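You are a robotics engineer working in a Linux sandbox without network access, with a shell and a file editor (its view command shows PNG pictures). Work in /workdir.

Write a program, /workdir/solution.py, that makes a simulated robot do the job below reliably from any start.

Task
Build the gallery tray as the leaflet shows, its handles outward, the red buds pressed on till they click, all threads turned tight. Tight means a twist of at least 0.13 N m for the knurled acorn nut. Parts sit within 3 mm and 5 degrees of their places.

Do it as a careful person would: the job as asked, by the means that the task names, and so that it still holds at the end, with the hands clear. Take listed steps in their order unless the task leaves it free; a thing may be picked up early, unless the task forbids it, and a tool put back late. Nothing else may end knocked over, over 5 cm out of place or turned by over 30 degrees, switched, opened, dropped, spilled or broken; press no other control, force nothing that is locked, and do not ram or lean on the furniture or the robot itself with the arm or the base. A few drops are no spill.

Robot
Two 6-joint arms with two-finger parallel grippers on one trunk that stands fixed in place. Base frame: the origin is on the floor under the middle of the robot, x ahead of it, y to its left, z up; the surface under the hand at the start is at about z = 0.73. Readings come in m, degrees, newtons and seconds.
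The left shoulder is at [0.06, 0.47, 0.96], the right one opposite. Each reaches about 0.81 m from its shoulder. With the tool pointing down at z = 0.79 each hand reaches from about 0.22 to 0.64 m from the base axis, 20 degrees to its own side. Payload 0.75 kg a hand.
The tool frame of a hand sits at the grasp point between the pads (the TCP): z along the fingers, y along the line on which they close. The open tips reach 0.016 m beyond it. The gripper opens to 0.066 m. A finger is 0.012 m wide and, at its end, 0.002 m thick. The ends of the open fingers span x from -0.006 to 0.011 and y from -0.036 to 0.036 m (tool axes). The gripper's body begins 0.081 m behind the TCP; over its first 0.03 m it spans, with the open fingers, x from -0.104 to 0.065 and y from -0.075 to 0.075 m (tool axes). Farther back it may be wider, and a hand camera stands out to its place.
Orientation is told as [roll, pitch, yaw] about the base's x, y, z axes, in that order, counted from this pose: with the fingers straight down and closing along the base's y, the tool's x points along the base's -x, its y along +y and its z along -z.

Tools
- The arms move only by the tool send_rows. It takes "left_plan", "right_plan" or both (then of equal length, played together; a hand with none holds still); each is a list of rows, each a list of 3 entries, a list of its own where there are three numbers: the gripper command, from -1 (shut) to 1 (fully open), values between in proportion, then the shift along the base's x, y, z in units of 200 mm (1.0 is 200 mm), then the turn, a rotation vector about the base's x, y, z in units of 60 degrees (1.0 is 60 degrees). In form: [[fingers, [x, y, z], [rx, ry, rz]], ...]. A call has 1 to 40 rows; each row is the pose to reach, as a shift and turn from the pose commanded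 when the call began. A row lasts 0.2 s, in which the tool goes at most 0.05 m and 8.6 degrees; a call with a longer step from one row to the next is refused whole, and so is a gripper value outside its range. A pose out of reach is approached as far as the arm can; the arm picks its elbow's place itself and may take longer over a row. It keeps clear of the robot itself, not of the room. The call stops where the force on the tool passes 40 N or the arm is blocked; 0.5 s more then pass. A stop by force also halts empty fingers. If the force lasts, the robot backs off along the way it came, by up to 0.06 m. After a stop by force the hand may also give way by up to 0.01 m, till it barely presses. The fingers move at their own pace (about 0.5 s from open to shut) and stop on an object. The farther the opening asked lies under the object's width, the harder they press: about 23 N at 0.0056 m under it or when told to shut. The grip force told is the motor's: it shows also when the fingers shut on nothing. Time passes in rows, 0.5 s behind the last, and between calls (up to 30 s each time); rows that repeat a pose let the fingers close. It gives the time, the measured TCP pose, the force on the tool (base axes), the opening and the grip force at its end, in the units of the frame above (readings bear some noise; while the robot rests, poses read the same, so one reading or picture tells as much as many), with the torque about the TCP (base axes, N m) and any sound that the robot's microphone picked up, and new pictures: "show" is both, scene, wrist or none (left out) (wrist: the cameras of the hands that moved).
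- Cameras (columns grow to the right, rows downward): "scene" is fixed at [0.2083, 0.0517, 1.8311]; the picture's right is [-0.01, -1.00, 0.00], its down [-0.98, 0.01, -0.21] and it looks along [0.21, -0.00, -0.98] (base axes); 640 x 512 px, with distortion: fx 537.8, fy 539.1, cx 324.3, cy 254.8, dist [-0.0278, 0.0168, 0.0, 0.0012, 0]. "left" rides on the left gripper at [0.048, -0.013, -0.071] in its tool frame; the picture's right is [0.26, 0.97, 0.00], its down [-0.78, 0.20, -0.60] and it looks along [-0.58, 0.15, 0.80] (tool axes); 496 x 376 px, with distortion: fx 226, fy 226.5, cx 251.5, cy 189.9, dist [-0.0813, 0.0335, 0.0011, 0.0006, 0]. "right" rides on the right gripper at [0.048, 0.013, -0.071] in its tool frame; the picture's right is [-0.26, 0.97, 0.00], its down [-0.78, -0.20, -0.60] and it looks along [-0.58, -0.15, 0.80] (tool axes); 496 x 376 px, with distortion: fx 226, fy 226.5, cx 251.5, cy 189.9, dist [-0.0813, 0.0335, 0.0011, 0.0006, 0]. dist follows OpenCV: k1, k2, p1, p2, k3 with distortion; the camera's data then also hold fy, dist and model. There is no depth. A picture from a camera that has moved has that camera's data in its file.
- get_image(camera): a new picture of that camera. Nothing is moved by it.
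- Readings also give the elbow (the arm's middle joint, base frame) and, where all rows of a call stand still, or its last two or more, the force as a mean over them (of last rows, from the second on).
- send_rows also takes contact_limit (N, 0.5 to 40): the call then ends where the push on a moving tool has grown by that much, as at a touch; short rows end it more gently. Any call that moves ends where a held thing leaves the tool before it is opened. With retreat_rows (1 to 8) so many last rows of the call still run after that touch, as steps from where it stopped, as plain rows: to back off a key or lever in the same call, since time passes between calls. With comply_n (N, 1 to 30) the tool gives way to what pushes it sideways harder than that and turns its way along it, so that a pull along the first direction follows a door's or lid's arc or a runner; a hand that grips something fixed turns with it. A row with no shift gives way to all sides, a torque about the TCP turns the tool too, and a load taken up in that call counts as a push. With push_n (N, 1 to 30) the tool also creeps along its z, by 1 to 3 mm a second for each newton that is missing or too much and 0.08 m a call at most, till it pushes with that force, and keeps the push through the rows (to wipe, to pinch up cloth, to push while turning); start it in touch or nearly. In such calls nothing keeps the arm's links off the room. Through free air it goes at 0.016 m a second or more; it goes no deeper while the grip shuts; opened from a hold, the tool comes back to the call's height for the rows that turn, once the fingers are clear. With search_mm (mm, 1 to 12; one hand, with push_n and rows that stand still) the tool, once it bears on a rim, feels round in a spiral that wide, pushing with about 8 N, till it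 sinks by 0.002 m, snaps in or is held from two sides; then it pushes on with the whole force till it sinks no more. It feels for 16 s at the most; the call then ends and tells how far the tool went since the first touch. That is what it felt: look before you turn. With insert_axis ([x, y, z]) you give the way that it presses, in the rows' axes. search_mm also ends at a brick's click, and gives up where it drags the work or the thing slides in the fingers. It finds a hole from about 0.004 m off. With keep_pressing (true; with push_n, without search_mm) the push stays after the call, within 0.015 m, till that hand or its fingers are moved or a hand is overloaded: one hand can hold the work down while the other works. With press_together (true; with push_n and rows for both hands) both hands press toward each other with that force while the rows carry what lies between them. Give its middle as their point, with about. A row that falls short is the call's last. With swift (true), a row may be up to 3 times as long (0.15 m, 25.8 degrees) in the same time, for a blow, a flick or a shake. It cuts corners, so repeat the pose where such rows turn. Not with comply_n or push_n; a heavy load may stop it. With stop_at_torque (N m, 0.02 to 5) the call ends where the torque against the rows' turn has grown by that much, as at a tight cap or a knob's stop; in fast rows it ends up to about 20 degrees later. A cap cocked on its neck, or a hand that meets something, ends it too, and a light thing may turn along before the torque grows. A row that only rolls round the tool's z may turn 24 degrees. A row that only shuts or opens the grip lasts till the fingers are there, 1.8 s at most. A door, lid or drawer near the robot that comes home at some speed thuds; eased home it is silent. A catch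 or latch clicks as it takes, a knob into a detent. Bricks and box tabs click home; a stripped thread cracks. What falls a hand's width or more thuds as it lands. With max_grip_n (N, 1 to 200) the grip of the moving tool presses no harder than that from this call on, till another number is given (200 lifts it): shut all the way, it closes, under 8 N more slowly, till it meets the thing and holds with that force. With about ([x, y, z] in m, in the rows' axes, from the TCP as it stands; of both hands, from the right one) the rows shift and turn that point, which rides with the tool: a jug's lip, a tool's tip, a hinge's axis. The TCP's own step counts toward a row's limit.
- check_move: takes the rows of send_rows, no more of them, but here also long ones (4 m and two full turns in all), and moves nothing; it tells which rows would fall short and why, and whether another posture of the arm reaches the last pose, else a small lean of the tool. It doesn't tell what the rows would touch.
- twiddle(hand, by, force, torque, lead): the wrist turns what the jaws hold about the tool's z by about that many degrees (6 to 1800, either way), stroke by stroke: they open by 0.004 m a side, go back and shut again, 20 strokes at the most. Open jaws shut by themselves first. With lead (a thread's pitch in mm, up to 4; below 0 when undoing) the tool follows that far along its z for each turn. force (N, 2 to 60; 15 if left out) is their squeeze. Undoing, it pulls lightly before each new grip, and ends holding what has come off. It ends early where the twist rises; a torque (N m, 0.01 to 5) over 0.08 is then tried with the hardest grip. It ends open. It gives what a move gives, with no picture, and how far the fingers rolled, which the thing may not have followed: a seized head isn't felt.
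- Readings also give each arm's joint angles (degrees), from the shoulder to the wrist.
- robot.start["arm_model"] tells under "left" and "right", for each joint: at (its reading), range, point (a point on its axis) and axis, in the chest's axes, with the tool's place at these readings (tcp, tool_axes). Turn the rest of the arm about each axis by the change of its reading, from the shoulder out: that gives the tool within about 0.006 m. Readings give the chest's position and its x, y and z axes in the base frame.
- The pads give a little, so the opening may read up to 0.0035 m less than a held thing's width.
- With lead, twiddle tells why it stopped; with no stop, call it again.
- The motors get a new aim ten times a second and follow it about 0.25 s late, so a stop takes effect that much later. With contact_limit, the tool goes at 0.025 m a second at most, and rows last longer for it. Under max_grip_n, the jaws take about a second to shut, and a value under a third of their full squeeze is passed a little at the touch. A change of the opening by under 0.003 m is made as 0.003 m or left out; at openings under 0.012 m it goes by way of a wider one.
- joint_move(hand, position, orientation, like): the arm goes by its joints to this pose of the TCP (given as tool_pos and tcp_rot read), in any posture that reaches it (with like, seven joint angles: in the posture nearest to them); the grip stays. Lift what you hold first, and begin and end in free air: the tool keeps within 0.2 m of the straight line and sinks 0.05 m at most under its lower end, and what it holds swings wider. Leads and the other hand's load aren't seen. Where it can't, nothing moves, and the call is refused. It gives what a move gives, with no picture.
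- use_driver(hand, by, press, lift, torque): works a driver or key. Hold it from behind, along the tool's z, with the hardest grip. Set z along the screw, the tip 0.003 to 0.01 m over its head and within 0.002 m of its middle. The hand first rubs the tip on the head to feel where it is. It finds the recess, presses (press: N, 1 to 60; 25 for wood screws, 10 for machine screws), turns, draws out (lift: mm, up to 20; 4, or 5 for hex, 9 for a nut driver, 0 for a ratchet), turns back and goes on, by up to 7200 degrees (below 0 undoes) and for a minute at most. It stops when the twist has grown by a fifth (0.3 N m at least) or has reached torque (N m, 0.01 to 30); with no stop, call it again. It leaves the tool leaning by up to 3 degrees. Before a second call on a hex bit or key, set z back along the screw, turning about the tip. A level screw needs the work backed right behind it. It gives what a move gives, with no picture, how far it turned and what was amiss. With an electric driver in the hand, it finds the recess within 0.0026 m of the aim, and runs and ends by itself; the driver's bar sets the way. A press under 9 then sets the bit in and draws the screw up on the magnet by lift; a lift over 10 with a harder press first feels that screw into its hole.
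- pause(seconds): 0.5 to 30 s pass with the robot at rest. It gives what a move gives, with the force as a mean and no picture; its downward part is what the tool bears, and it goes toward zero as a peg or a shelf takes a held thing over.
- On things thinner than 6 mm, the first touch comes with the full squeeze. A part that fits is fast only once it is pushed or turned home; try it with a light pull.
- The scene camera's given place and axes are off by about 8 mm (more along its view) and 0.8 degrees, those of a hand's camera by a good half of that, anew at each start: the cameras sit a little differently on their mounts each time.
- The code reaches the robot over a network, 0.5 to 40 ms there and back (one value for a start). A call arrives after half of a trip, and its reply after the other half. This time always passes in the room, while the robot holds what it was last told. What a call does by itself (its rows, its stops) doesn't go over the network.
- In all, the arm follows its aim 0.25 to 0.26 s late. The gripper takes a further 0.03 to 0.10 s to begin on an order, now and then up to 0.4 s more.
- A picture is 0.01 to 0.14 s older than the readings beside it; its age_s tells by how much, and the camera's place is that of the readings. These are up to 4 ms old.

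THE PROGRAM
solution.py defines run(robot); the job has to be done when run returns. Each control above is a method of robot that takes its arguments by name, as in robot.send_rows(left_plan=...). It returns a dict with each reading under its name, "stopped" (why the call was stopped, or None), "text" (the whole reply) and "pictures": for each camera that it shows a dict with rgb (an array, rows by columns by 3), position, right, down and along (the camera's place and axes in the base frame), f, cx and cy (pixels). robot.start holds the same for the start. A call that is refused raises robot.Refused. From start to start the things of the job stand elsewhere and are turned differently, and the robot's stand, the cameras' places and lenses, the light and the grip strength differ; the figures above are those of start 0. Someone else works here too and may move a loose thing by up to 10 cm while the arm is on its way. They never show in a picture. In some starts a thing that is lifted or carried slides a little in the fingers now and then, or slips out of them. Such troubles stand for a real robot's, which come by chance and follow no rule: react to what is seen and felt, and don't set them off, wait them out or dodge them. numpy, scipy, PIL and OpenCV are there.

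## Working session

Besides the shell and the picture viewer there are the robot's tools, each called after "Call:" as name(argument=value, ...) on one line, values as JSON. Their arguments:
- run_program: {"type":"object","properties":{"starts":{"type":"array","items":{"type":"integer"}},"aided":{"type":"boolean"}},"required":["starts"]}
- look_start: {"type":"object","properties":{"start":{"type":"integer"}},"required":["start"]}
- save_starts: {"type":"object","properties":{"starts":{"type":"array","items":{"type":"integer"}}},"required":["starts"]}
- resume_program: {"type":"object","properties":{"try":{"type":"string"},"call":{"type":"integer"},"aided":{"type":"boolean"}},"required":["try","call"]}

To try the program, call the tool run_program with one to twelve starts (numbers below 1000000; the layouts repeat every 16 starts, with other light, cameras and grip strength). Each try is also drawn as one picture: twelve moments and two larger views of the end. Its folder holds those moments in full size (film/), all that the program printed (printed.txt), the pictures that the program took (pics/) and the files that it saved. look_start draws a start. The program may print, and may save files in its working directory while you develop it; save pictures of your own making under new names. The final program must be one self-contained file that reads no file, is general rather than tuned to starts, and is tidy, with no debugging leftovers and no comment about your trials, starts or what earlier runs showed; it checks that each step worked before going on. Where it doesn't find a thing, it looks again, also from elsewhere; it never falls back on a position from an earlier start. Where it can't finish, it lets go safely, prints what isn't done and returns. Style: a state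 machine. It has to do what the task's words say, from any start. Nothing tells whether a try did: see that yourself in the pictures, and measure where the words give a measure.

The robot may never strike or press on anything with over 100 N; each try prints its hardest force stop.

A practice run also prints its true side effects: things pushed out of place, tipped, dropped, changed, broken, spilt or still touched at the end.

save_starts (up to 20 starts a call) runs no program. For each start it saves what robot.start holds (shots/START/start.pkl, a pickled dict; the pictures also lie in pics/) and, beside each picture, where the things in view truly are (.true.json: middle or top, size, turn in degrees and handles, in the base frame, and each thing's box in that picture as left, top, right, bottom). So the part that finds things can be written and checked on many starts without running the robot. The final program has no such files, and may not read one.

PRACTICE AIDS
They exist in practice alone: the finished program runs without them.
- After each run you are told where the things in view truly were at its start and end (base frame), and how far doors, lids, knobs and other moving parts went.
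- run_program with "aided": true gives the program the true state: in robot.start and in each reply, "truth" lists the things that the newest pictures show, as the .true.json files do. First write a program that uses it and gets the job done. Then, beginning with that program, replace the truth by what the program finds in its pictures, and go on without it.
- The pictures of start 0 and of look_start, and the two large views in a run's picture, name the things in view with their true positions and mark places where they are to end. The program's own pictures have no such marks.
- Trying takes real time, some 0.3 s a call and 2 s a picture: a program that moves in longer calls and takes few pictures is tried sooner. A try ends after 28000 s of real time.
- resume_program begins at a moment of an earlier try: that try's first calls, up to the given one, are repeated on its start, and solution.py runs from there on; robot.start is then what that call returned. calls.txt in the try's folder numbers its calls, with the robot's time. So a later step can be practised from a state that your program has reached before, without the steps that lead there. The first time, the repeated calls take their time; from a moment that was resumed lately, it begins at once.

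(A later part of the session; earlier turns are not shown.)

```bash
cd /workdir && cat src/e_arm.py; cat dev.py; cat cfg.json
```

```text
# ---------------------------------------------------------------- the arms

LINKS = np.array([[0, 0, 0], [.0595, 0, .3], [0, 0, .2], [0, 0, .1], [0, 0, .1048], [0, 0, .095]])
LOWEST = np.array([-170, -95, 32, -120, 12, -168]) * DEG
HIGHEST = np.array([170, 67, 165, 120, 120, 168]) * DEG
DOWN = np.diag([-1., 1., -1.])
WIDE_OPEN = .066


class Setback(Exception):
    """A step didn't work out; the state machine goes on from what it then sees."""


class Stuck(Exception):
    """The job can't be finished."""


def camera_pose(picture):
    left, _, right = np.linalg.svd(np.c_[picture['right'], picture['down'], picture['along']])
    return left @ right, np.array(picture['position'])


class Hand:
    """An arm with its gripper and camera. Poses are true ones: the joints' readings plus the learnt errors."""

    def __init__(self, robot, world, side):
        self.robot, self.world, self.side, self.sign = robot, world, side, -1 if side == 'left' else 1
        self.shoulder = np.array([.06, -self.sign * .47, .96])
        self.slots, self.errors = world.take_slots(15), np.zeros(15)
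        self.lost, self.grip, self.fingers = False, 1., []
        self.held, self.hold, self.caught, self.unladen = None, 0., False, np.zeros(6)
        self.read(robot.start)
        self.aim, self.sag, self.last_look = self.chain(self.joints)[:2], np.zeros(6), self.joints
        self.wander = np.array([.6 * MM] * 3 + [.2 * DEG] * 3) ** 2
        world.covariance[self.slots, self.slots] = np.r_[(np.array([1.5, .4, .55, 2.8, 1.8, 2.6]) * DEG) ** 2,
                                                         (np.array([6, 2.5, 2]) * MM) ** 2, self.wander]
        self.joints = self.inverse(DOWN, np.array([.52, -self.sign * .3, .8]))
        world.measure(self.jacobian()[:3], np.diag((np.array([1.5, 2.5, 1.5]) * MM) ** -2), np.zeros(3))
        self.read(robot.start)
        self.camera = Thing(world, 'camera', *camera_pose(robot.start['pictures'][side]), doubt(4, 4, .4, .4), self)
        self.mount = self.camera.own_R, self.camera.own_p
        self.fingers = [Thing(world, 'finger' + end, *self.pose(), np.zeros((6, 6)), self) for end in '+-']
        world.hands.append(self)
        self.read(robot.start)

    def chain(self, joints):
        """The tool's axes and place by the readings alone, and each joint's axis and place."""
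        R, p, axes, places = np.eye(3), self.shoulder, [], []
        for angle, axis, link in zip(joints, 'zyyzyz', LINKS):
            axes.append(R[:, 2] * self.sign if axis == 'z' else R[:, 1])
            places.append(p)
            R = R @ (rot_z(self.sign * angle) if axis == 'z' else rot_y(angle))
            p = p + R @ link
        return R, p, np.array(axes), np.array(places)

    def inverse(self, R, p):
        """The joints' angles for one pose or a stack of them."""
        x, y, z = np.moveaxis(p - (LINKS[4, 2] + LINKS[5, 2]) * R[..., 2] - self.shoulder, -1, 0)
        far, upper, fore = np.sqrt(x * x + y * y + z * z), norm(LINKS[1]), LINKS[2, 2] + LINKS[3, 2]
        swivel, lean = np.arctan2(y, x), np.arctan2(np.hypot(x, y), z)
        first = lean - np.arccos(np.minimum((upper ** 2 + far ** 2 - fore ** 2) / (2 * upper * far), 1))
        second = lean + np.arccos(np.minimum((fore ** 2 + far ** 2 - upper ** 2) / (2 * fore * far), 1))
        first = first - np.arctan2(LINKS[1, 0], LINKS[1, 2])
        along = np.stack([np.sin(second) * np.cos(swivel), np.sin(second) * np.sin(swivel), np.cos(second)], -1)
        across = np.stack([-np.sin(swivel), np.cos(swivel), 0 * swivel], -1)
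        W = np.stack([np.cross(across, along), across, along], -2) @ R
        return np.stack([self.sign * swivel, first, second - first, self.sign * np.arctan2(W[..., 1, 2], W[..., 0, 2]),
                         np.arccos(np.clip(W[..., 2, 2], -1, 1)), self.sign * np.arctan2(W[..., 2, 1], -W[..., 2, 0])], -1)

    def solve(self, R, p, near=None):
        """The readings at which the tool truly has this pose."""
        joints = self.inverse(turn(-self.errors[12:]) @ R, p - self.errors[6:9] - self.errors[9:12]) - self.errors[:6]
        middle = 0 if near is None else near[5]
        joints[..., 5] = (joints[..., 5] - middle + np.pi) % (2 * np.pi) - np.pi + middle
        return joints

    def effort(self, R, p, start=None):
        """The cost of poses: for joints near their limits and for the way from start; infinite out of reach."""
        joints = self.solve(R, p)
        ease = np.minimum(joints - LOWEST, HIGHEST - joints).min(-1)
        way = 0 if start is None else .12 * abs(joints - start).max(-1)
        return np.where(ease > 0, .5 * np.maximum(1 - ease / (14 * DEG), 0) + way, np.inf)

    def pose(self):
        R, p = self.chain(self.joints + self.errors[:6])[:2]
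        return turn(self.errors[12:]) @ R, p + self.errors[6:9] + self.errors[9:12]

    @property
    def R(self):
        return self.pose()[0]

    @property
    def p(self):
        return self.pose()[1]

    def jacobian(self):
        _, p, axes, places = self.chain(self.joints + self.errors[:6])
        J = np.zeros((6, len(self.world.covariance)))
        J[:, self.slots] = np.c_[np.r_[np.cross(axes, p - places).T, axes.T], np.eye(6)[:, :3], np.eye(6)]
        return J

    def correct(self, change):
        self.errors += change

    def forget_posture(self, kept):
        """Lets the part of the error that goes with posture and load fade."""
        slots, covariance = self.slots[9:], self.world.covariance
        self.errors[9:] *= kept
        covariance[slots] *= kept
        covariance[:, slots] *= kept
        covariance[slots, slots] += (1 - kept ** 2) * self.wander

    def stand_at(self, joints, opening):
        moved = norm((joints - self.last_look) * [1, 1, 1, .6, .6, .25])
        self.forget_posture(np.exp(-(moved / .45) ** 2 - moved / 2))
        self.last_look = joints
        self.set_readings(joints, opening)

    def set_readings(self, joints, opening):
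        self.joints, self.opening = joints, opening
        for finger_, end in zip(self.fingers, (1, -1)):
            finger_.own_p = np.array([0, end * opening / 2, 0])

    def read(self, reply):
        name = self.side + '_'
        R = Rotation.from_euler('xyz', reply[name + 'tcp_rot'], degrees=True).as_matrix() @ DOWN
        self.set_readings(np.delete(reply[name + 'joint angles'], 2) * DEG, reply[name + 'opening'])
        self.sharpen(R, np.array(reply[name + 'tool_pos']))
        self.twist = -(reply[name + 'wrist_torque'] @ R[:, 2])

    def read_camera(self, picture):
        R, p = camera_pose(picture)
        R = R @ self.mount[0].T
        self.sharpen(R, p - R @ self.mount[1])

    def sharpen(self, R, p):
        """Refines the joints' angles by the tool's pose, which is told more finely."""
        rough_R, rough_p, axes, places = self.chain(self.joints)
        J = np.r_[np.cross(axes, rough_p - places).T / (.1 * MM), axes.T / (.06 * DEG), np.eye(6) / (.08 * DEG)]
        miss = np.r_[(p - rough_p) / (.1 * MM), turn_of(R @ rough_R.T) / (.06 * DEG), [0] * 6]
        self.joints = self.joints + np.linalg.lstsq(J, miss, rcond=None)[0]

    def send(self, rows, aim, **options):
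        try:
            reply = self.robot.send_rows(**{self.side + '_plan': rows}, **options)
        except self.robot.Refused as refusal:
            raise Setback(f'a move was refused: {refusal}')
        self.read(reply)
        self.aim = aim
        if reply['stopped']:
            self.aim, self.sag = self.chain(self.joints)[:2], np.zeros(6)
            if 'stop_at_torque' not in options or 'left the tool' in reply['stopped']:
                raise Setback(reply['stopped'])
        return reply

    def follow(self, path, touching):
        """Plays a path of joint readings, each joint led by the play that its friction leaves it."""
        out = np.hypot(*(self.chain(path[-1])[1] - self.shoulder)[:2])
        play = np.array([.31, max(1.85 * out - .26, .25), .36, .25, .05, .35]) * DEG
        lead = self.inverse(*self.aim) + self.sag - self.joints
        lead = np.clip(((lead + np.pi) % (2 * np.pi) - np.pi) / play, -1, 1)
        aims, last = [], len(path) - 1
        for index in range(last):
            ahead = path[min(index + 3, last)] - path[max(min(index, last - 3), 0)]
            lead = np.where(abs(ahead) > np.array([.04, .04, .05, .08, .06, .1]) * DEG, np.sign(ahead), lead / 2)
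            aims.append(path[index + 1] - self.sag + lead * play)
        poses, told = [self.chain(joints)[:2] for joints in aims], ''
        while poses:
            (R0, p0), rows = self.aim, []
            while poses and len(rows) < 40 and (not rows or norm(rows[-1][2]) < 2.7):
                R, p = poses.pop(0)
                rows.append([self.grip, ((p - p0) / .2).tolist(), (turn_of(R @ R0.T) / (60 * DEG)).tolist()])
            told += self.send(rows, (R, p))['text']
        if not touching:
            lag = self.joints - aims[-1]
            gain = 1 if abs(path[-1] - path[0]).max() > 2 * DEG else .6
            self.sag = np.where(abs(lead) == 1, self.sag + gain * (lag + lead * play - self.sag),
                                np.clip(self.sag, lag - 1.2 * play, lag + 1.2 * play))
        return told

    def leg(self, start, R, p, pace, straight=True):
        """The joint readings, row by row, from start to a pose; pace is in m a row."""
        goal = self.solve(R, p, start if straight and norm(turn_of(self.chain(start)[0] @ R.T)) < .3 else None)
        if min((goal - LOWEST).min(), (HIGHEST - goal).min()) < -9 * DEG:
            raise Setback('a pose is out of reach')
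        first, last = self.chain(start)[1], self.chain(goal)[1]

        def between(part):
            joints = start + (goal - start) * part
            turned, curved = self.chain(joints)[:2]
            direct = first + (last - first) * part
            place = direct if straight else np.r_[curved[:2], direct[2]]
            found = self.inverse(turned, place)
            found[5] += 2 * np.pi * np.round((joints[5] - found[5]) / (2 * np.pi))
            return found if found[4] > 6 * DEG and abs(found - joints).max() < .5 else joints

        probes = [self.chain(between(part))[:2] for part in np.linspace(0, 1, 9)]
        length = 8 * max(norm(b[1] - a[1]) for a, b in zip(probes, probes[1:]))
        angle = 8 * max(norm(turn_of(b[0] @ a[0].T)) for a, b in zip(probes, probes[1:]))
        rows = max(length / pace, angle / (min(pace / .03, 1) ** .5 * 7 * DEG))
        if rows < 1 and length < 6 * MM:
            return [between(.7), goal]
        count = int(np.ceil(rows)) + 2
        speeds = np.minimum(np.minimum(np.arange(1, count + 1) / 1.6, np.arange(count, 0, -1) ** 1.5 / 4), 1)
        return [between(part) for part in np.cumsum(speeds) / speeds.sum()]

    def go(self, *legs, touching=False):
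        """Runs through legs (R, p, pace[, straight]); returns what the robot told."""
        path = [self.joints]
        for leg in legs:
            path += self.leg(path[-1], *leg)
        return self.follow(np.array(path), touching)

    def settle(self, R, p, tolerance, tries=3):
        for _ in range(tries):
            if norm((p - self.p) * [1, 1, .5]) < tolerance and norm(turn_of(R @ self.R.T)) < tolerance / .06:
                return
            self.go((R, p, .02))

    def relax(self):
        """Takes back the push on whatever the tool is touching."""
        self.follow(np.array([self.joints] * 2), True)

    def wiggle(self, R, p, radius, yaw=0.):
        """Feels round a pose in a growing spiral, turning to and fro by up to yaw."""
        path = [self.joints]
        for row in range(1, 25):
            part, angle = min(row / 18, 1), row * 2 * np.pi / 9
            path.append(self.solve(rot_z(yaw * part * np.sin(.6 * angle)) @ R, p + radius * part * level(angle), path[0]))
        self.follow(np.array(path + [self.solve(R, p, path[0])] * 2), True)

    def set_grip(self, width):
        """Opens to this width, or shuts with None, in the rows that follow."""
        self.grip = -1. if width is None else float(np.clip(2 * width / WIDE_OPEN - 1, -1, 1))

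    def work_fingers(self, width):
        self.set_grip(width)
        self.send([[self.grip, [0, 0, 0], [0, 0, 0]]], self.aim)

    def roll(self, angle, step=23.8 * DEG, **options):
        """Turns the tool about its own axis: clockwise, seen from behind, for an angle above 0."""
        R, p = self.aim
        angles = np.linspace(0, angle, int(np.ceil(abs(angle) / step)) + 1)[1:]
        rows = [[self.grip, [0, 0, 0], (R[:, 2] * a / (60 * DEG)).tolist()] for a in angles]
        return self.send(rows, (R @ rot_z(angle), p), **options)
"""development harness around core.Job: trace, snapshots for labelling, checkpoints"""
import os,sys,pickle,time,traceback,json,io,copy
os.environ['OMP_NUM_THREADS']=os.environ['OPENBLAS_NUM_THREADS']='1'
sys.path.insert(0,'/workdir')
import numpy as np,cv2,core
from core import *
np.set_printoptions(linewidth=200,suppress=True,precision=1)
NAME={'frame':'frame','plate':'plate','rail':'rail','handle':'handle','baluster':'balu','nut':'knur','rosette':'rose','bud':'enam'}
class Halt(BaseException): pass
class Proxy:
    def __init__(s,robot,cfg): s.r,s.start,s.Refused,s.n,s.t,s.truth,s.cfg,s.depth=robot,robot.start,robot.Refused,0,robot.start.get('t',0),[],cfg,0;s.f=open('trace.txt','w',buffering=1);s.t0=s.t;s.rows=[]
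    def log(s,*a): print(f'{s.n:4d} {s.t:6.1f}','  '*s.depth+' '.join(str(x) for x in a),file=s.f)
    def send_rows(s,**k):
        if s.t-s.t0>s.cfg.get('seconds',1e9): raise Halt('time')
        s.n+=1;r=s.r.send_rows(**k);s.t=r['t'];h='left' if 'left_plan' in k else 'right';s.last=r
        s.rows.append((s.n,k,{a:b for a,b in r.items() if a not in('pictures','truth','text')}))
        if r['stopped'] or 'heard' in r['text']: s.log('!!',r['stopped'],[l for l in r['text'].split('\n') if 'heard' in l])
        return r
    def get_image(s,**k):
        s.n+=1;r=s.r.get_image(**k);s.truth=r.get('truth',[]);s.pic=r['pictures'][k['camera']];return r
def versus(t,truth):
    c=t.p+t.R@((CLOUDS[t.kind].min(0)+CLOUDS[t.kind].max(0))/2);L=[u for u in truth if NAME.get(t.kind,'?') in u['name']]
    if L:
        u=min(L,key=lambda u:norm(u['centre']-c));d=(c-u['centre'])*1e3
        if norm(d)<40: return f"{t.kind}{np.round(d,1)}t{tilt_of(t.R)/DEG:.0f}/{u['tilt']:.0f}"
    return f'{t.kind}?{np.round(c*1e3)}t{tilt_of(t.R)/DEG:.0f}'
def short(a):
    if isinstance(a,Thing): return f'{a.kind}@{np.round(a.p*1e3).astype(int)}'
    if isinstance(a,Hand): return a.side
    if isinstance(a,Seat): return f'seat-{a.kind}{np.round(a.p[:2]*1e3).astype(int)}'
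    if isinstance(a,(list,tuple)): return '['+','.join(filter(None,map(short,a)))+']'
    if isinstance(a,np.ndarray): return str(np.round(a*1e3,1)) if a.shape==(3,) else ''
    if isinstance(a,float): return '%.4g'%a
    return str(a) if isinstance(a,(int,str,bool,np.bool_)) else ''
PX=None
def wrap(cls,name,after=None):
    f=getattr(cls,name,None)
    if f is None or hasattr(f,'orig'): return
    def g(self,*a,**k):
        if not after: PX.log(name,short(a))
        PX.depth+=not after
        try: r=f(self,*a,**k)
        except Setback as e:
            if not getattr(e,'told',0): PX.log('SETBACK',e);e.told=1
            raise
        finally: PX.depth-=not after
        if after: after(self,a,k,r)
        elif isinstance(r,(bool,np.bool_)): PX.log(name,'->',r)
        return r
    g.orig=f;setattr(cls,name,g)
def after_go(h,a,k,r):
    R,p=a[-1][:2];F=np.array(PX.last[h.side+'_force'])
    PX.log('go',h.side[0],len(a),short(p),'miss',short(h.p-p),np.round(turn_of(h.R@R.T)/DEG,1),'T'*k.get('touching',0),'op%.1f'%(h.opening*1e3),'Fz%.0f'%F[2],'q',np.round(h.joints/DEG).astype(int))
def after_view(w,a,k,v):
    v.n,v.truth=PX.n,PX.truth
    if PX.cfg.get('snap',1): os.makedirs('snap',exist_ok=True);cv2.imwrite(f'snap/{v.n:04d}.png',PX.pic['rgb'][...,::-1])
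def after_in(w,a,k,fits):
    v=a[0];W=w.world;Ts=[W.mat]+W.known()+v.hand.fingers
    key=[t for t in fits if t.parent is v.hand and t.kind in COUNT or t.kind in('frame','plate','rail')]
    PX.log('look',v.hand.side[0],v.n,' '.join(f'{t.kind[:4]}{"*"*(t.parent is v.hand)}:{f.share:.2f}/{f.size:.0f}'+('' if f.taken else 'X')+(f'/s{f.strain:.0f}' if f.strain>15 else '') for t,f in fits.items() if t in key or not f.taken and f.size>15),'|',' '.join(versus(t,v.truth) for t in key if t.parent in W.hands or t.kind=='frame') if v.truth else '')
    if PX.cfg.get('snap',1):
        d=dict(n=v.n,side=v.hand.side,focal=v.focal,centre=v.centre,lens=v.lens,R=v.R,eye=v.eye,opening=v.opening,joints=v.joints,he=(v.hand.camera.own_R,v.hand.camera.own_p),state=JOB.state,truth=v.truth,errors=v.hand.errors.copy())
        with W.looking_back():
            W.enter(v);d['R'],d['eye']=v.R,v.eye
            d['things']=[dict(id=id(t),kind=t.kind,R=t.R,p=t.p,parent=None if not t.parent else getattr(t.parent,'side','frame'),fit=(fits[t].share,fits[t].size,fits[t].taken,fits[t].present) if t in fits else None) for t in Ts]
        pickle.dump(d,open(f'snap/{v.n:04d}.pkl','wb'))
def checkpoint(job):
    w=job.worker;keep=w.robot,w.segmenter,w.views;w.robot=w.segmenter=w.left.robot=w.right.robot=None;w.views=[]
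    os.makedirs('ck',exist_ok=True);pickle.dump((job,PX.r.dump() if type(PX.r).__name__=='Mock' else None),open(f'ck/{PX.n:04d}.pkl','wb'))
    w.robot,w.segmenter,w.views=keep;w.left.robot=w.right.robot=w.robot
def run(robot,cfg=None):
    global PX,JOB
    cfg=cfg or json.load(open('/workdir/cfg.json'));PX=Proxy(robot,cfg);t0=time.time();c0=time.process_time()
    for n in 'survey search find post_watcher grasp pick let_go put_down transfer drag inspect mount attach free_hands lower'.split()+cfg.get('wrap',[]): wrap(Worker,n)
    for n in 'engage slip_on feel_in push_home'.split(): wrap(Fitting,n)
    for n in 'tighten press_on_top leave'.split(): wrap(Job,n)
    wrap(Hand,'go',after_go);wrap(Worker,'take_view',after_view);wrap(Worker,'take_in',after_in)
    wrap(Hand,'work_fingers',lambda h,a,k,r:PX.log('fingers',short(a),'-> %.1f'%(h.opening*1e3)))
    wrap(Hand,'wiggle',lambda h,a,k,r:PX.log('wiggle','miss',short(h.p-a[1])))
    wrap(Hand,'roll',lambda h,a,k,r:PX.log('roll %.0f'%(a[0]/DEG),'q6 %.0f twist %.3f op %.1f'%(h.joints[5]/DEG,h.twist,h.opening*1e3),short(h.p)))
    wrap(World,'forget',lambda w,a,k,r:PX.log('forget',short(a)));wrap(World,'add',lambda w,a,k,r:PX.log('add',short(r),'t%.0f'%(tilt_of(r.R)/DEG)))
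    if cfg.get('resume'):
        JOB=pickle.load(open(cfg['resume'],'rb'))[0];w=JOB.worker;w.robot=w.left.robot=w.right.robot=PX;w.segmenter=core.Segmenter();PX.n=int(cfg['resume'][-8:-4])
        if cfg.get('patch'): exec(cfg['patch'],dict(globals(),job=JOB))
    else: JOB=Job(PX)
    job=JOB;step=Job.step;S=[];rec=Job.recover;nset=[0]
    def mystep(self):
        if self.state in cfg.get('until',[]): raise Halt('until')
        if nset[0]>=cfg.get('setbacks',99): raise Halt('setbacks')
        checkpoint(self);PX.log('=====',self.state);S.append(f'{self.state[:4]}@{PX.n}');step(self)
    def myrec(self): nset[0]+=1;print(f'  (call {PX.n})');rec(self)
    Job.step,Job.recover=mystep,myrec
    try: job.run()
    except Halt as e: print('HALT',e);checkpoint(job)
    except Exception: traceback.print_exc(file=sys.stdout);PX.log(traceback.format_exc())
    finally: Job.step,Job.recover=step,rec
    pickle.dump(PX.rows,open('rows.pkl','wb'))
    if cfg.get('steps',1): print(' '.join(S))
    print(f'state {job.state} calls {PX.n} sim {PX.t:.0f}s real {time.time()-t0:.0f}s cpu {time.process_time()-c0:.0f}s setbacks {nset[0]}')
    return job
{"setbacks":2,"until":["draw"]}
```

```bash
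cd /workdir && cat src/f_plan.py
```

```text
# ---------------------------------------------------------------- planning

Grip = namedtuple('Grip', 'cost R p pad closing width hold')
TIP = np.array([4.2, 0, 16.2]) * MM
# Large parts: where they are pinched (mm), along which own axis, how wide they are there and the fingers open (mm).
PINCHES = {
    'frame': [((0, 72 * s, 45), 1, 5.2, 22) for s in (1, -1)],
    'plate': [((0, 91.5 * s, 2.6), 1, 2.1, 14) for s in (1, -1)] + [((131.5 * s, 0, 3.5), 0, 2.1, 16) for s in (1, -1)],
    'rail': [((0, 71.8 * s, 1), 1, 14.6, 26) for s in (1, -1)] + [((114.6 * s, 0, 1), 0, 20.4, 32) for s in (1, -1)],
    'handle': [((0, 0, 1.5), 0, 19.2, 25.5)] + [((0, 42 * s, 1.5), 0, 19.2, 28) for s in (1, -1)],
}
DROOP = {'frame': 4 * DEG, 'plate': 16 * DEG, 'rail': 1 * DEG}
# Small parts: the height on their axis (mm) that meets this point of the pads (tool axes, mm), to move or to mount them.
MOVING_HOLD = {'baluster': (15, (4.5, 0, 11)), 'nut': (9, (4.5, 0, 11)), 'rosette': (4, (4.2, 0, 13)),
               'bud': (8, (4.5, 0, 11))}
MOUNTING_HOLD = {'baluster': (20, (3, 0, 11)), 'nut': (7, (.5, 0, 11)), 'rosette': (4, (4, 0, 13.3)),
                 'bud': (7, (3, 0, 11))}
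RIGHTS_ITSELF = {'baluster': 18, 'nut': 28, 'rosette': 28, 'bud': 24}
STROKE = 158 * DEG
STUD_REACH = .576
BODY_FACE = np.array([(x, y, -80) for x in (-100, -60, -20, 20, 60) for y in (-70, -25, 25, 70)]
                     + [(65, y, -59) for y in (-25, 25)]) * MM
MAP_CORNER, MAP_STEP, MAP_SHAPE = np.array([0, -.9]), 3 * MM, (340, 620)


def gripper_gap(points, opening):
    """How far points (tool axes) stay from the fingers and from the gripper's body and camera."""
    if not len(points):
        return 1.
    x, y, z = points.T / MM
    back, out = 16.2 - z, abs(y) - opening / 2 / MM
    fingers = np.max([-back, back - 100, .94 * (-.7 - .364 * back - x), .98 * (x - 9.1 - .19 * back), -out,
                      .92 * (out - 2.05 - .433 * back)], 0)
    body = np.max([z + 81, -104 - x, x - 65, abs(y) - 75], 0)
    camera = np.max([z + 60, abs(x - 50) - 22, abs(y) - 36], 0)
    return min(fingers.min(), body.min() - 4, camera.min() - 4) * MM


def gripper_corners(opening):
    """Eight corners of the fingers, then those of the body and the camera, in the tool's axes."""
    half = opening / 2 / MM
    return np.array([(x, side * y, z) for x, y, z in (
        (-.7, half + 1, 16.2), (9.1, half + 1, 16.2), (-4, half + 6, 7), (11, half + 6, 7), (68, 75, -77),
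        (-107, 75, -77), (75, 36, -56)) for side in (1, -1)]) * MM


def pointing(closing, pitch, down=-UP):
    """The tool's axes with the fingers closing along a direction and pitched about it."""
    z = turn(closing * pitch) @ down
    return np.c_[np.cross(closing, z), closing, z]


def upright(thing):
    return tilt_of(thing.R) < 9 * DEG or thing.kind in ('baluster', 'rosette') and tilt_of(thing.R) > 171 * DEG


def sagging(thing, grip):
    """The turn about the grip by which a large part sinks when it is lifted."""
    return turn(unit(np.cross(UP, thing.p - grip.pad)) * DROOP.get(thing.kind, 0))


def cells_of(points):
    cells = np.clip(((points[..., :2] - MAP_CORNER) / MAP_STEP).round().astype('i4'), 0, np.array(MAP_SHAPE) - 1)
    return cells[..., 0], cells[..., 1]


def hull_of(points):
    return cv2.convexHull(np.stack(cells_of(points)[::-1], 1).astype('i4'))


def gap_map(outlines):
    """A function that tells how far points stay, seen from above, from the hulls of these sets of points."""
    free = np.ones(MAP_SHAPE, 'u1')
    for points in outlines:
        cv2.fillConvexPoly(free, hull_of(points), 0)
    gaps = cv2.distanceTransform(free, cv2.DIST_L2, 5) * MAP_STEP
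    return lambda points: gaps[cells_of(points)]


def footprint(kind, step=.02):
    """Points all over a large part's plan."""
    low, high = CLOUDS[kind].min(0), CLOUDS[kind].max(0)
    xs, ys = (np.linspace(low[k], high[k], int((high[k] - low[k]) / step) + 2) for k in (0, 1))
    return np.array([(x, y, 0) for x in xs for y in ys])


class Obstacles:
    """Points on the things that a hand has to keep clear of, and a map of their heights."""

    def __init__(self, clouds):
        self.points = np.concatenate(clouds + [np.zeros((0, 3))])
        heights = np.full(MAP_SHAPE, MAT_TOP)
        np.maximum.at(heights, cells_of(self.points), self.points[:, 2])
        self.heights = cv2.dilate(heights, np.ones((11, 11)))

    def under_body(self, Rs, ps):
        """For tool poses, how far the gripper's body stays above everything."""
        points = (BODY_FACE @ Rs.transpose(0, 2, 1)) + ps[:, None]
        return (points[..., 2] - self.heights[cells_of(points)]).min(1)


class Planner:
    """Chooses grips, places and viewpoints that are in reach and clear of everything known."""

    def __init__(self, world, builder):
        self.world, self.builder = world, builder
        self.kept_free = {}

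    def mat_axes(self):
        """The mat's axes with x to the robot's right and y away from it."""
        R = rot_z(heading(self.world.mat.R[:, 0]))
        return R if R[0, 1] > 0 else rot_z(np.pi) @ R

    def mat_grid(self, half_length, half_width, step):
        xs, ys = (np.linspace(-half, half, int(2 * half / step) + 1) for half in (half_length, half_width))
        return np.array([(x, y, 0) for x in xs for y in ys]) @ self.mat_axes().T + [*self.world.mat.p[:2], MAT_TOP]

    def span(self, p):
        """The level distance of points from the building arm's shoulder."""
        return np.linalg.norm((p - self.builder.shoulder)[..., :2], axis=-1)

    def obstacles(self, without=None):
        return Obstacles([t.cloud() for t in self.world.known() if t is not without])

    def crowding(self, R, p, width, points, wanted=6 * MM):
        """The cost of a tool pose for what it comes close to; infinite where it collides."""
        corners = gripper_corners(width) @ R.T + p
        above = corners[:, 2] - self.world.floor_at(corners, 1.5 * MM)
        gap = gripper_gap((points[(abs(points - p) < .17).all(1)] - p) @ R, width)
        if above[8:].min() < 0 or above[:8].min() < -2 * MM or gap < -3 * MM:
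            return np.inf
        behind = (corners - self.world.mat.p) @ self.mat_axes()[:, 1] - BOARD[1] - .03 - .4 * (corners[:, 2] - TABLE_TOP)
        return (.6 * max(wanted - gap, 0) / (6 * MM) + 2 * (gap < wanted - 5 * MM) + 50 * max(behind.max(), 0)
                + .3 * max(1 - above[8:].min() / .015, 0))

    def off_the_floor(self, grip):
        """The grip, raised a little if the fingertips need that."""
        corners = gripper_corners(grip.width)[:8] @ grip.R.T + grip.p
        lift = np.clip((self.world.floor_at(corners, 1.5 * MM) + .7 * MM - corners[:, 2]).max(), 0, 3 * MM)
        return grip._replace(cost=grip.cost + 100 * lift, p=grip.p + lift * UP)

    def small_grips(self, thing, mounting):
        height, pad = (MOUNTING_HOLD if mounting else MOVING_HOLD)[thing.kind]
        hold, axis = 2 * RADIUS[thing.kind], UP if upright(thing) else thing.R[:, 2]
        at = thing.middle + axis * (height * MM - HEIGHT[thing.kind] / 2)
        if upright(thing):
            closings = [level(angle * DEG) for angle in range(0, 360, 15)]
            pitches = (0,) if mounting else (0, 14, -14, 26, -26, 36, -36, 45, -45)
        else:
            closings = [] if mounting else [side * unit(np.cross(UP, axis)) for side in (1, -1)]
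            pitches = range(-48, 49, 6)
        for closing in closings:
            for pitch in pitches:
                R = pointing(closing, pitch * DEG)
                for spare, cost in ((13 * MM, 0), (7 * MM, .4)):
                    yield Grip(cost + (pitch / 80) ** 2, R, at - R @ pad * MM, at, closing, hold + spare, hold)
        if not mounting and abs(axis[2]) < .6 and thing.kind != 'rosette':
            hold = HEIGHT[thing.kind]
            for closing in (axis, -axis):
                for pitch in (0, 14, -14, 26, -26):
                    R = pointing(unit(closing * [1, 1, 0]), pitch * DEG)
                    yield Grip(1 + abs(pitch) / 60, R, thing.middle - R @ pad * MM, thing.middle, closing,
                               hold + 10 * MM, hold)

    def large_grips(self, thing, pinches, leans=(0,)):
        R, p = thing.pose()
        pad = np.array([3, 0, -4]) * MM if thing.kind == 'frame' else TIP
        for place, axis, hold, width in pinches:
            at = p + R @ place * MM
            for side in (1, -1):
                for pitch in (0, 8, -8, 16, -16, 24, -24, 32, -32)[:5 if thing.kind == 'plate' else 9]:
                    for lean in leans:
                        tool = turn(unit(np.cross(UP, at - p)) * lean * DEG) @ pointing(side * R[:, axis], pitch * DEG,
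                                                                                        -R[:, 2])
                        cost = (pitch / (12 if thing.kind == 'plate' else 28)) ** 2 + lean / 40
                        cost += .7 * (thing.kind == 'handle' and place[1] != 0)
                        lift = UP * 4.9 * MM * abs(np.sin(pitch * DEG))
                        yield Grip(cost, tool, at + lift - tool @ pad, at, side * R[:, axis], width * MM, hold * MM)

    def grips(self, thing, mounting):
        if thing.kind in RADIUS:
            return self.small_grips(thing, mounting)
        return self.large_grips(thing, PINCHES[thing.kind][:2 if thing.kind == 'plate' or thing.kind == 'rail'
                                                           and mounting else None])

    def best_pick(self, thing, hands, grips, goals):
        """The cheapest (cost, hand, grip) that can take the thing and bring it to one of the goals, or None."""
        obstacles, grips = self.obstacles(thing), list(grips)
        if not grips:
            return None
        Rs, ps = np.array([g.R for g in grips]), np.array([g.p for g in grips])
        options = [(cost + grip.cost, hand, grip) for hand in hands for cost, grip in zip(
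            hand.effort(Rs, ps, hand.joints) + hand.effort(Rs, ps + .1 * UP) / 2, grips) if cost < np.inf]
        best, least = (np.inf,), goals.least if goals else 0
        for cost, hand, grip in sorted(options, key=lambda option: option[0]):
            if cost + least >= best[0]:
                break
            grip = self.off_the_floor(grip._replace(cost=cost))
            cost = grip.cost + self.crowding(grip.R, grip.p, grip.width, obstacles.points)
            if thing.kind == 'handle':
                loop = thing.cloud()[CLOUDS['handle'][:, 2] > 10 * MM]
                cost += 600 * max(2 * MM - gripper_gap((loop - grip.p) @ grip.R, grip.width), 0)
            if cost + least < best[0]:
                if goals:
                    sag, start = sagging(thing, grip), hand.solve(grip.R, grip.p)
                    own_R, own_p = grip.R.T @ sag @ thing.R, (grip.pad + sag @ (thing.p - grip.pad) - grip.p) @ grip.R
                    cost += self.best_goal(hand, own_R, own_p, grip.hold, goals, start, obstacles)[0]
                best = (cost, hand, grip) if cost < best[0] else best
        return best if best[0] < np.inf else None

    def best_goal(self, hand, own_R, own_p, hold, goals, start, obstacles):
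        """The cheapest of the goals for a thing held like this: cost, the tool's pose and the goal's index."""
        Rs, ps, costs = goals.tool_poses(own_R, own_p)
        lowest = (Rs[:, 2] @ gripper_corners(hold)[8:].T).min(1) + ps[:, 2]
        costs, best = np.where(lowest > MAT_TOP, costs, np.inf), (np.inf, None, None, None)
        open_ = np.flatnonzero(costs < np.inf)
        costs[open_] += hand.effort(Rs[open_], ps[open_], start)
        open_ = np.flatnonzero(costs < np.inf)
        costs[open_] += hand.effort(Rs[open_], ps[open_] + goals.rise * UP) / 2
        costs[open_] += 150 * np.maximum(4 * MM - obstacles.under_body(Rs[open_], ps[open_]), 0)
        for index in np.argsort(costs)[:40]:
            if costs[index] < best[0]:
                cost = costs[index] + self.crowding(Rs[index], ps[index], hold + goals.spare, obstacles.points,
                                                    goals.gap)
                best = (cost, Rs[index], ps[index], index) if cost < best[0] else best
        return best

    def free_places(self, thing, preference):
        """Goals for putting a thing down on the mat; preference(turn, middles) tells what each costs."""
        small, obstacles = thing.kind in RADIUS, self.obstacles(thing)
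        kept = [outline for name, outline in self.kept_free.items() if thing.kind not in ('frame', name)]
        gap_at = gap_map([t.cloud() for t in self.world.known() if t is not thing] + kept)
        middle = (CLOUDS[thing.kind].min(0) + CLOUDS[thing.kind].max(0)) / 2
        spots, Rs, ps, costs = self.mat_grid(*(BOARD - .02), .02), [], [], []
        for posture, posture_cost in self.postures(thing):
            for yaw in range(0, 360, 15):
                R = rot_z(yaw * DEG) @ posture
                origins = spots - (R @ middle) * [1, 1, 0] - UP * (CLOUDS[thing.kind] @ R[2]).min()
                if small:
                    gap, inside = gap_at(spots) - .014, self.world.inside_mat(spots) - .012
                else:
                    gap = gap_at(origins[:, None] + footprint(thing.kind) @ R.T).min(1)
                    feet = FEET['frame'] * .9 if thing.kind == 'rail' else FEET[thing.kind]
                    inside = self.world.inside_mat(origins[:, None] + feet @ R.T).min(1) - .006
                cost = posture_cost + preference(R, spots) + 25 * np.maximum(.03 - gap, 0) + 20 * np.maximum(
                    .015 - inside, 0) + .3 * np.linalg.norm(spots - thing.p, axis=1)
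                if small and abs(R[2, 2]) < .3:
                    cost += self.righting_effort(R[:, 2], spots, obstacles)
                good = np.flatnonzero((gap > .007) & (inside > 0))
                ranks = np.unique((np.linspace(0, 1, 45 if small else 150) ** 2 * len(good)).astype(int))[:-1]
                good = good[np.argsort(cost[good])[ranks]]
                Rs.append(np.broadcast_to(R, (len(good), 3, 3)))
                ps.append(origins[good])
                costs.append(cost[good])
        return Goals(*map(np.concatenate, (Rs, ps, costs)), spare=(6 if thing.kind == 'handle' else 10) * MM)

    def postures(self, thing):
        """The ways up in which a thing may be put down, with their costs; a small part may lean toward the hand."""
        if thing.kind not in RADIUS:
            return [(self.mat_axes(), 0.)]
        axis, approach = thing.R[:, 2], thing.parent.R[:, 2] if thing.parent else -UP
        postures = []
        for end in (axis, -axis) if thing.kind in ('baluster', 'rosette') else (axis,):
            righting = swing(end, UP)
            relief = turn_of(swing(righting @ approach, -UP))
            tilts = [tilt for tilt in np.linspace(0, RIGHTS_ITSELF[thing.kind], 4) if tilt * DEG <= norm(relief) < 2.8]
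            postures += [(turn(unit(relief) * tilt * DEG) @ righting @ thing.R, tilt / 30) for tilt in tilts]
        if thing.kind != 'rosette' and abs(axis @ approach) < .9:
            lying = swing(axis, level(heading(axis if abs(axis[2]) < .7 else -approach * axis[2])))
            postures.append((lying @ thing.R, 2.5))
        return postures

    def righting_effort(self, axis, spots, obstacles):
        """The cost of taking a part that lies at these spots from beyond its tip, so as to stand it up."""
        costs = []
        for side in (1, -1):
            R = pointing(side * unit(np.cross(UP, axis)), side * 40 * DEG)
            ps = spots + 9 * MM * UP - R @ TIP * .7
            room = obstacles.under_body(np.broadcast_to(R, (len(ps), 3, 3)), ps)
            costs.append(self.builder.effort(R, ps) + 150 * np.maximum(6 * MM - room, 0))
        return np.minimum(np.min(costs, 0), 3)

    def handy(self, kind):
        """The preference for places from which the building arm can go on with a part."""
        def preference(R, middles):
            if kind == 'rail':
                span = np.minimum(*(self.span(middles + side * .072 * R[:, 1]) for side in (1, -1)))
            else:
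                span = self.span(middles)
            return 8 * np.maximum(span - .5, 0) + 25 * np.maximum(span - .565, 0) + 5 * np.maximum(.33 - span, 0)

        return preference

    def seat_goals(self, frame, seats):
        """Goals for mounting a part on one of these seats; a nut's lets the wrist make a whole stroke."""
        Rs, ps, owners = [], [], []
        for seat in seats:
            p = frame.p + frame.R @ seat.p
            turns = [frame.R @ R for R in seat.turns]
            if seat.kind in RADIUS:
                turns = [frame.R @ rot_z(yaw * DEG) @ DOWN for yaw in range(0, 360, 15)]
            if seat.kind == 'nut':
                turns = [turns[0] @ rot_z(self.builder.solve(turns[0], p)[5] - STROKE + 8 * DEG)]
            Rs, ps, owners = Rs + turns, ps + [p] * len(turns), owners + [seat] * len(turns)
        goals = Goals(Rs, ps, [seat.failures for seat in owners], seat.top - seat.p[2] + .03, 6 * MM, 1 * MM,
                      seat.kind in RADIUS)
        goals.seats = owners
        return goals

    def plate_effort(self, R, p):
        """The cost of lowering the plate on to a frame with these axes at these places."""
        costs = []
        for out in (R[:, 1], -R[:, 1]):
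            for closing in (out, -out):
                tool = turn(np.cross(UP, out) * DROOP['plate']) @ pointing(closing, 0)
                at = p + out * .0915 - tool @ TIP
                costs.append(self.builder.effort(tool, at + .025 * UP) + self.builder.effort(tool, at + .105 * UP))
        return np.min(costs, 0)

    def stud_span(self, R, p):
        return self.span(p[..., None, :] + np.c_[STUDS, np.zeros(6)] * MM @ R.T).max(-1)

    def footing(self, R, p):
        return self.world.inside_mat(p[..., None, :] + FEET['frame'] @ R.T).min(-1)

    def takes_plate(self, frame):
        """Whether the frame stands on the mat, along it, where the plate can be lowered on to it."""
        R, p = frame.pose()
        others = [t.cloud() for t in self.world.loose('rail')]
        return (self.footing(R, p) > 0 and abs(R[:, 0] @ self.mat_axes()[:, 0]) > .92 and self.plate_effort(R, p) < .55
                and gap_map(others)(p + footprint('plate') @ R.T).min() > 4 * MM)

    def blockers(self, way):
        hull = hull_of(way)
        return [t for t in self.world.loose('handle', *RADIUS) if max(
            cv2.pointPolygonTest(hull, (float(y), float(x)), True) for (y, x), in hull_of(t.cloud())) > -6 * MM / MAP_STEP]

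    def way(self, *poses):
        """The outline that the plate, with the fingers at its ends, sweeps between these poses."""
        outline = np.array([(x * a, y * b, 0) for x, y in ((137, 97), (158, 15)) for a in (1, -1) for b in (1, -1)])
        return np.concatenate([p + outline * MM @ R.T for R, p in poses])

    def staging_place(self, frame):
        """Where the frame is to take the plate."""
        if self.takes_plate(frame):
            return frame.pose()
        R, spots = self.mat_axes(), self.mat_grid(*(BOARD - .02), .02)
        gap = gap_map([t.cloud() for t in self.world.loose('plate', 'rail')])(spots[:, None] + footprint('plate') @ R.T)
        costs = 2 * self.plate_effort(R, spots) + 3 * self.stud_span(R, spots) + 40 * np.maximum(.012 - gap.min(1), 0)
        costs[(self.footing(R, spots) < 8 * MM) | (gap.min(1) <= 0)] = np.inf
        best = min(np.argsort(costs)[:40], key=lambda k: costs[k] + .35 * len(self.blockers(self.way((R, spots[k])))))
        return R, spots[best]

    def workable(self, frame):
        return self.stud_span(*frame.pose()) < STUD_REACH and self.footing(*frame.pose()) > 0

    def building_place(self, start):
        """Where the tray is to be built: on the mat, with every stud in easy reach, and little in the way there."""
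        R, spots = self.mat_axes(), self.mat_grid(*(BOARD - .02), .01)
        spans = self.stud_span(R, spots)
        costs = (15 * np.maximum(spans - .535, 0) + 100 * np.maximum(spans - .562, 0)
                 + 6 * abs((spots - start[1]) @ R[:, 1]) + 60 * np.maximum(.022 - self.footing(R, spots), 0))
        best = min(np.argsort(costs)[:50],
                   key=lambda k: costs[k] + .3 * len(self.blockers(self.way(start, (R, spots[k])))))
        return R, spots[best]

    def relay_place(self, tray):
        """The outline of the place where the right hand is to lay the rail for the left one."""
        R, spots, plan = self.mat_axes(), self.mat_grid(*(BOARD - [.115, .075]), .015), footprint('rail')
        gap = gap_map([self.way(tray), self.kept_free.get('battens', tray[1][None])])(spots[:, None] + plan @ R.T).min(1)
        stretch = self.span((spots + .115 * R[:, 0]) * [1, -1, 1])
        costs = self.handy('rail')(R, spots) + 10 * np.maximum(stretch - .56, 0) + 60 * np.maximum(.025 - gap, 0)
        outlines = {k: spots[k] + plan * 1.1 @ R.T for k in np.argsort(costs)[:40]}
        return outlines[min(outlines, key=lambda k: costs[k] + .3 * len(self.blockers(outlines[k])))]

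    def viewpoint(self, hand, target, distance, lowest, sight=-UP, keep_off=np.zeros((0, 3))):
        """A tool pose that shows the target clear of the fingers, as nearly along sight as may be; or None."""
        Rs = np.array([rot_z(yaw * DEG) @ rot_y(-pitch * DEG) @ DOWN for yaw in range(0, 360, 15)
                       for pitch in (-25, -12, 0, 12, 25, 38)])
        sights = Rs @ unit(np.array([-.25, .05 * -hand.sign, .96]))
        ps = target - sights * distance - Rs @ hand.camera.own_p
        ps[:, 2] = np.maximum(ps[:, 2], lowest - (Rs[:, 2] @ gripper_corners(WIDE_OPEN).T).min(1))
        costs = hand.effort(Rs, ps, hand.joints) + 1.2 * np.linalg.norm(sights - sight, axis=1)
        for index in np.argsort(costs)[:60]:
            R, p = Rs[index], ps[index]
            if costs[index] < np.inf and gripper_gap((keep_off - p) @ R, WIDE_OPEN) > .04 and self.crowding(
                    R, p, WIDE_OPEN, keep_off[:0]) < .5:
                return R, p
        return None


class Goals:
    """Poses at which a carried thing may end, with their costs. rise is how far above them it must get too,
    spare how much wider the fingers open there, gap the room that they should have."""

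    def __init__(self, Rs, ps, costs, rise=.1, spare=10 * MM, gap=6 * MM, of_tool=False):
        self.Rs, self.ps, self.costs = np.array(Rs), np.array(ps), np.array(costs, float)
        self.rise, self.spare, self.gap, self.of_tool = rise, spare, gap, of_tool
        self.least = self.costs.min(initial=np.inf)

    def tool_poses(self, own_R, own_p):
        Rs = self.Rs if self.of_tool else self.Rs @ own_R.T
        return Rs, self.ps - Rs @ own_p, self.costs


class Seat:
    """The place of one part on the frame (its axes, mm), with the part's own holes and the studs' height there."""

    def __init__(self, kind, at, height, turns=(0,), holes=((0, 0),)):
        self.kind, self.p, self.turns = kind, np.array([*at, height]) * MM, [rot_z(a * DEG) for a in turns]
        self.holes = np.c_[holes, np.zeros(len(holes))] * MM
        self.top = (75.6 if at in MIDDLE_STUDS else 78) * MM
        self.part, self.fast, self.failures = None, kind not in ('nut', 'bud'), 0

    @property
    def done(self):
        return bool(self.part) and self.fast


def tray_seats():
    return ([Seat('plate', (0, 0), 22, (0, 180), STUDS)] + [Seat('baluster', at, 24.2) for at in STUDS]
            + [Seat('rail', (0, 0), 54, (0, 180), STUDS)]
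            + [Seat('handle', (x, 0), 62, (yaw,), ((0, 45), (0, -45))) for x, yaw in ((112, 0), (-112, 180))]
            + [Seat('nut', at, 70) for at in CORNER_STUDS] + [Seat('rosette', at, 62) for at in MIDDLE_STUDS]
            + [Seat('bud', at, 70) for at in MIDDLE_STUDS])
```

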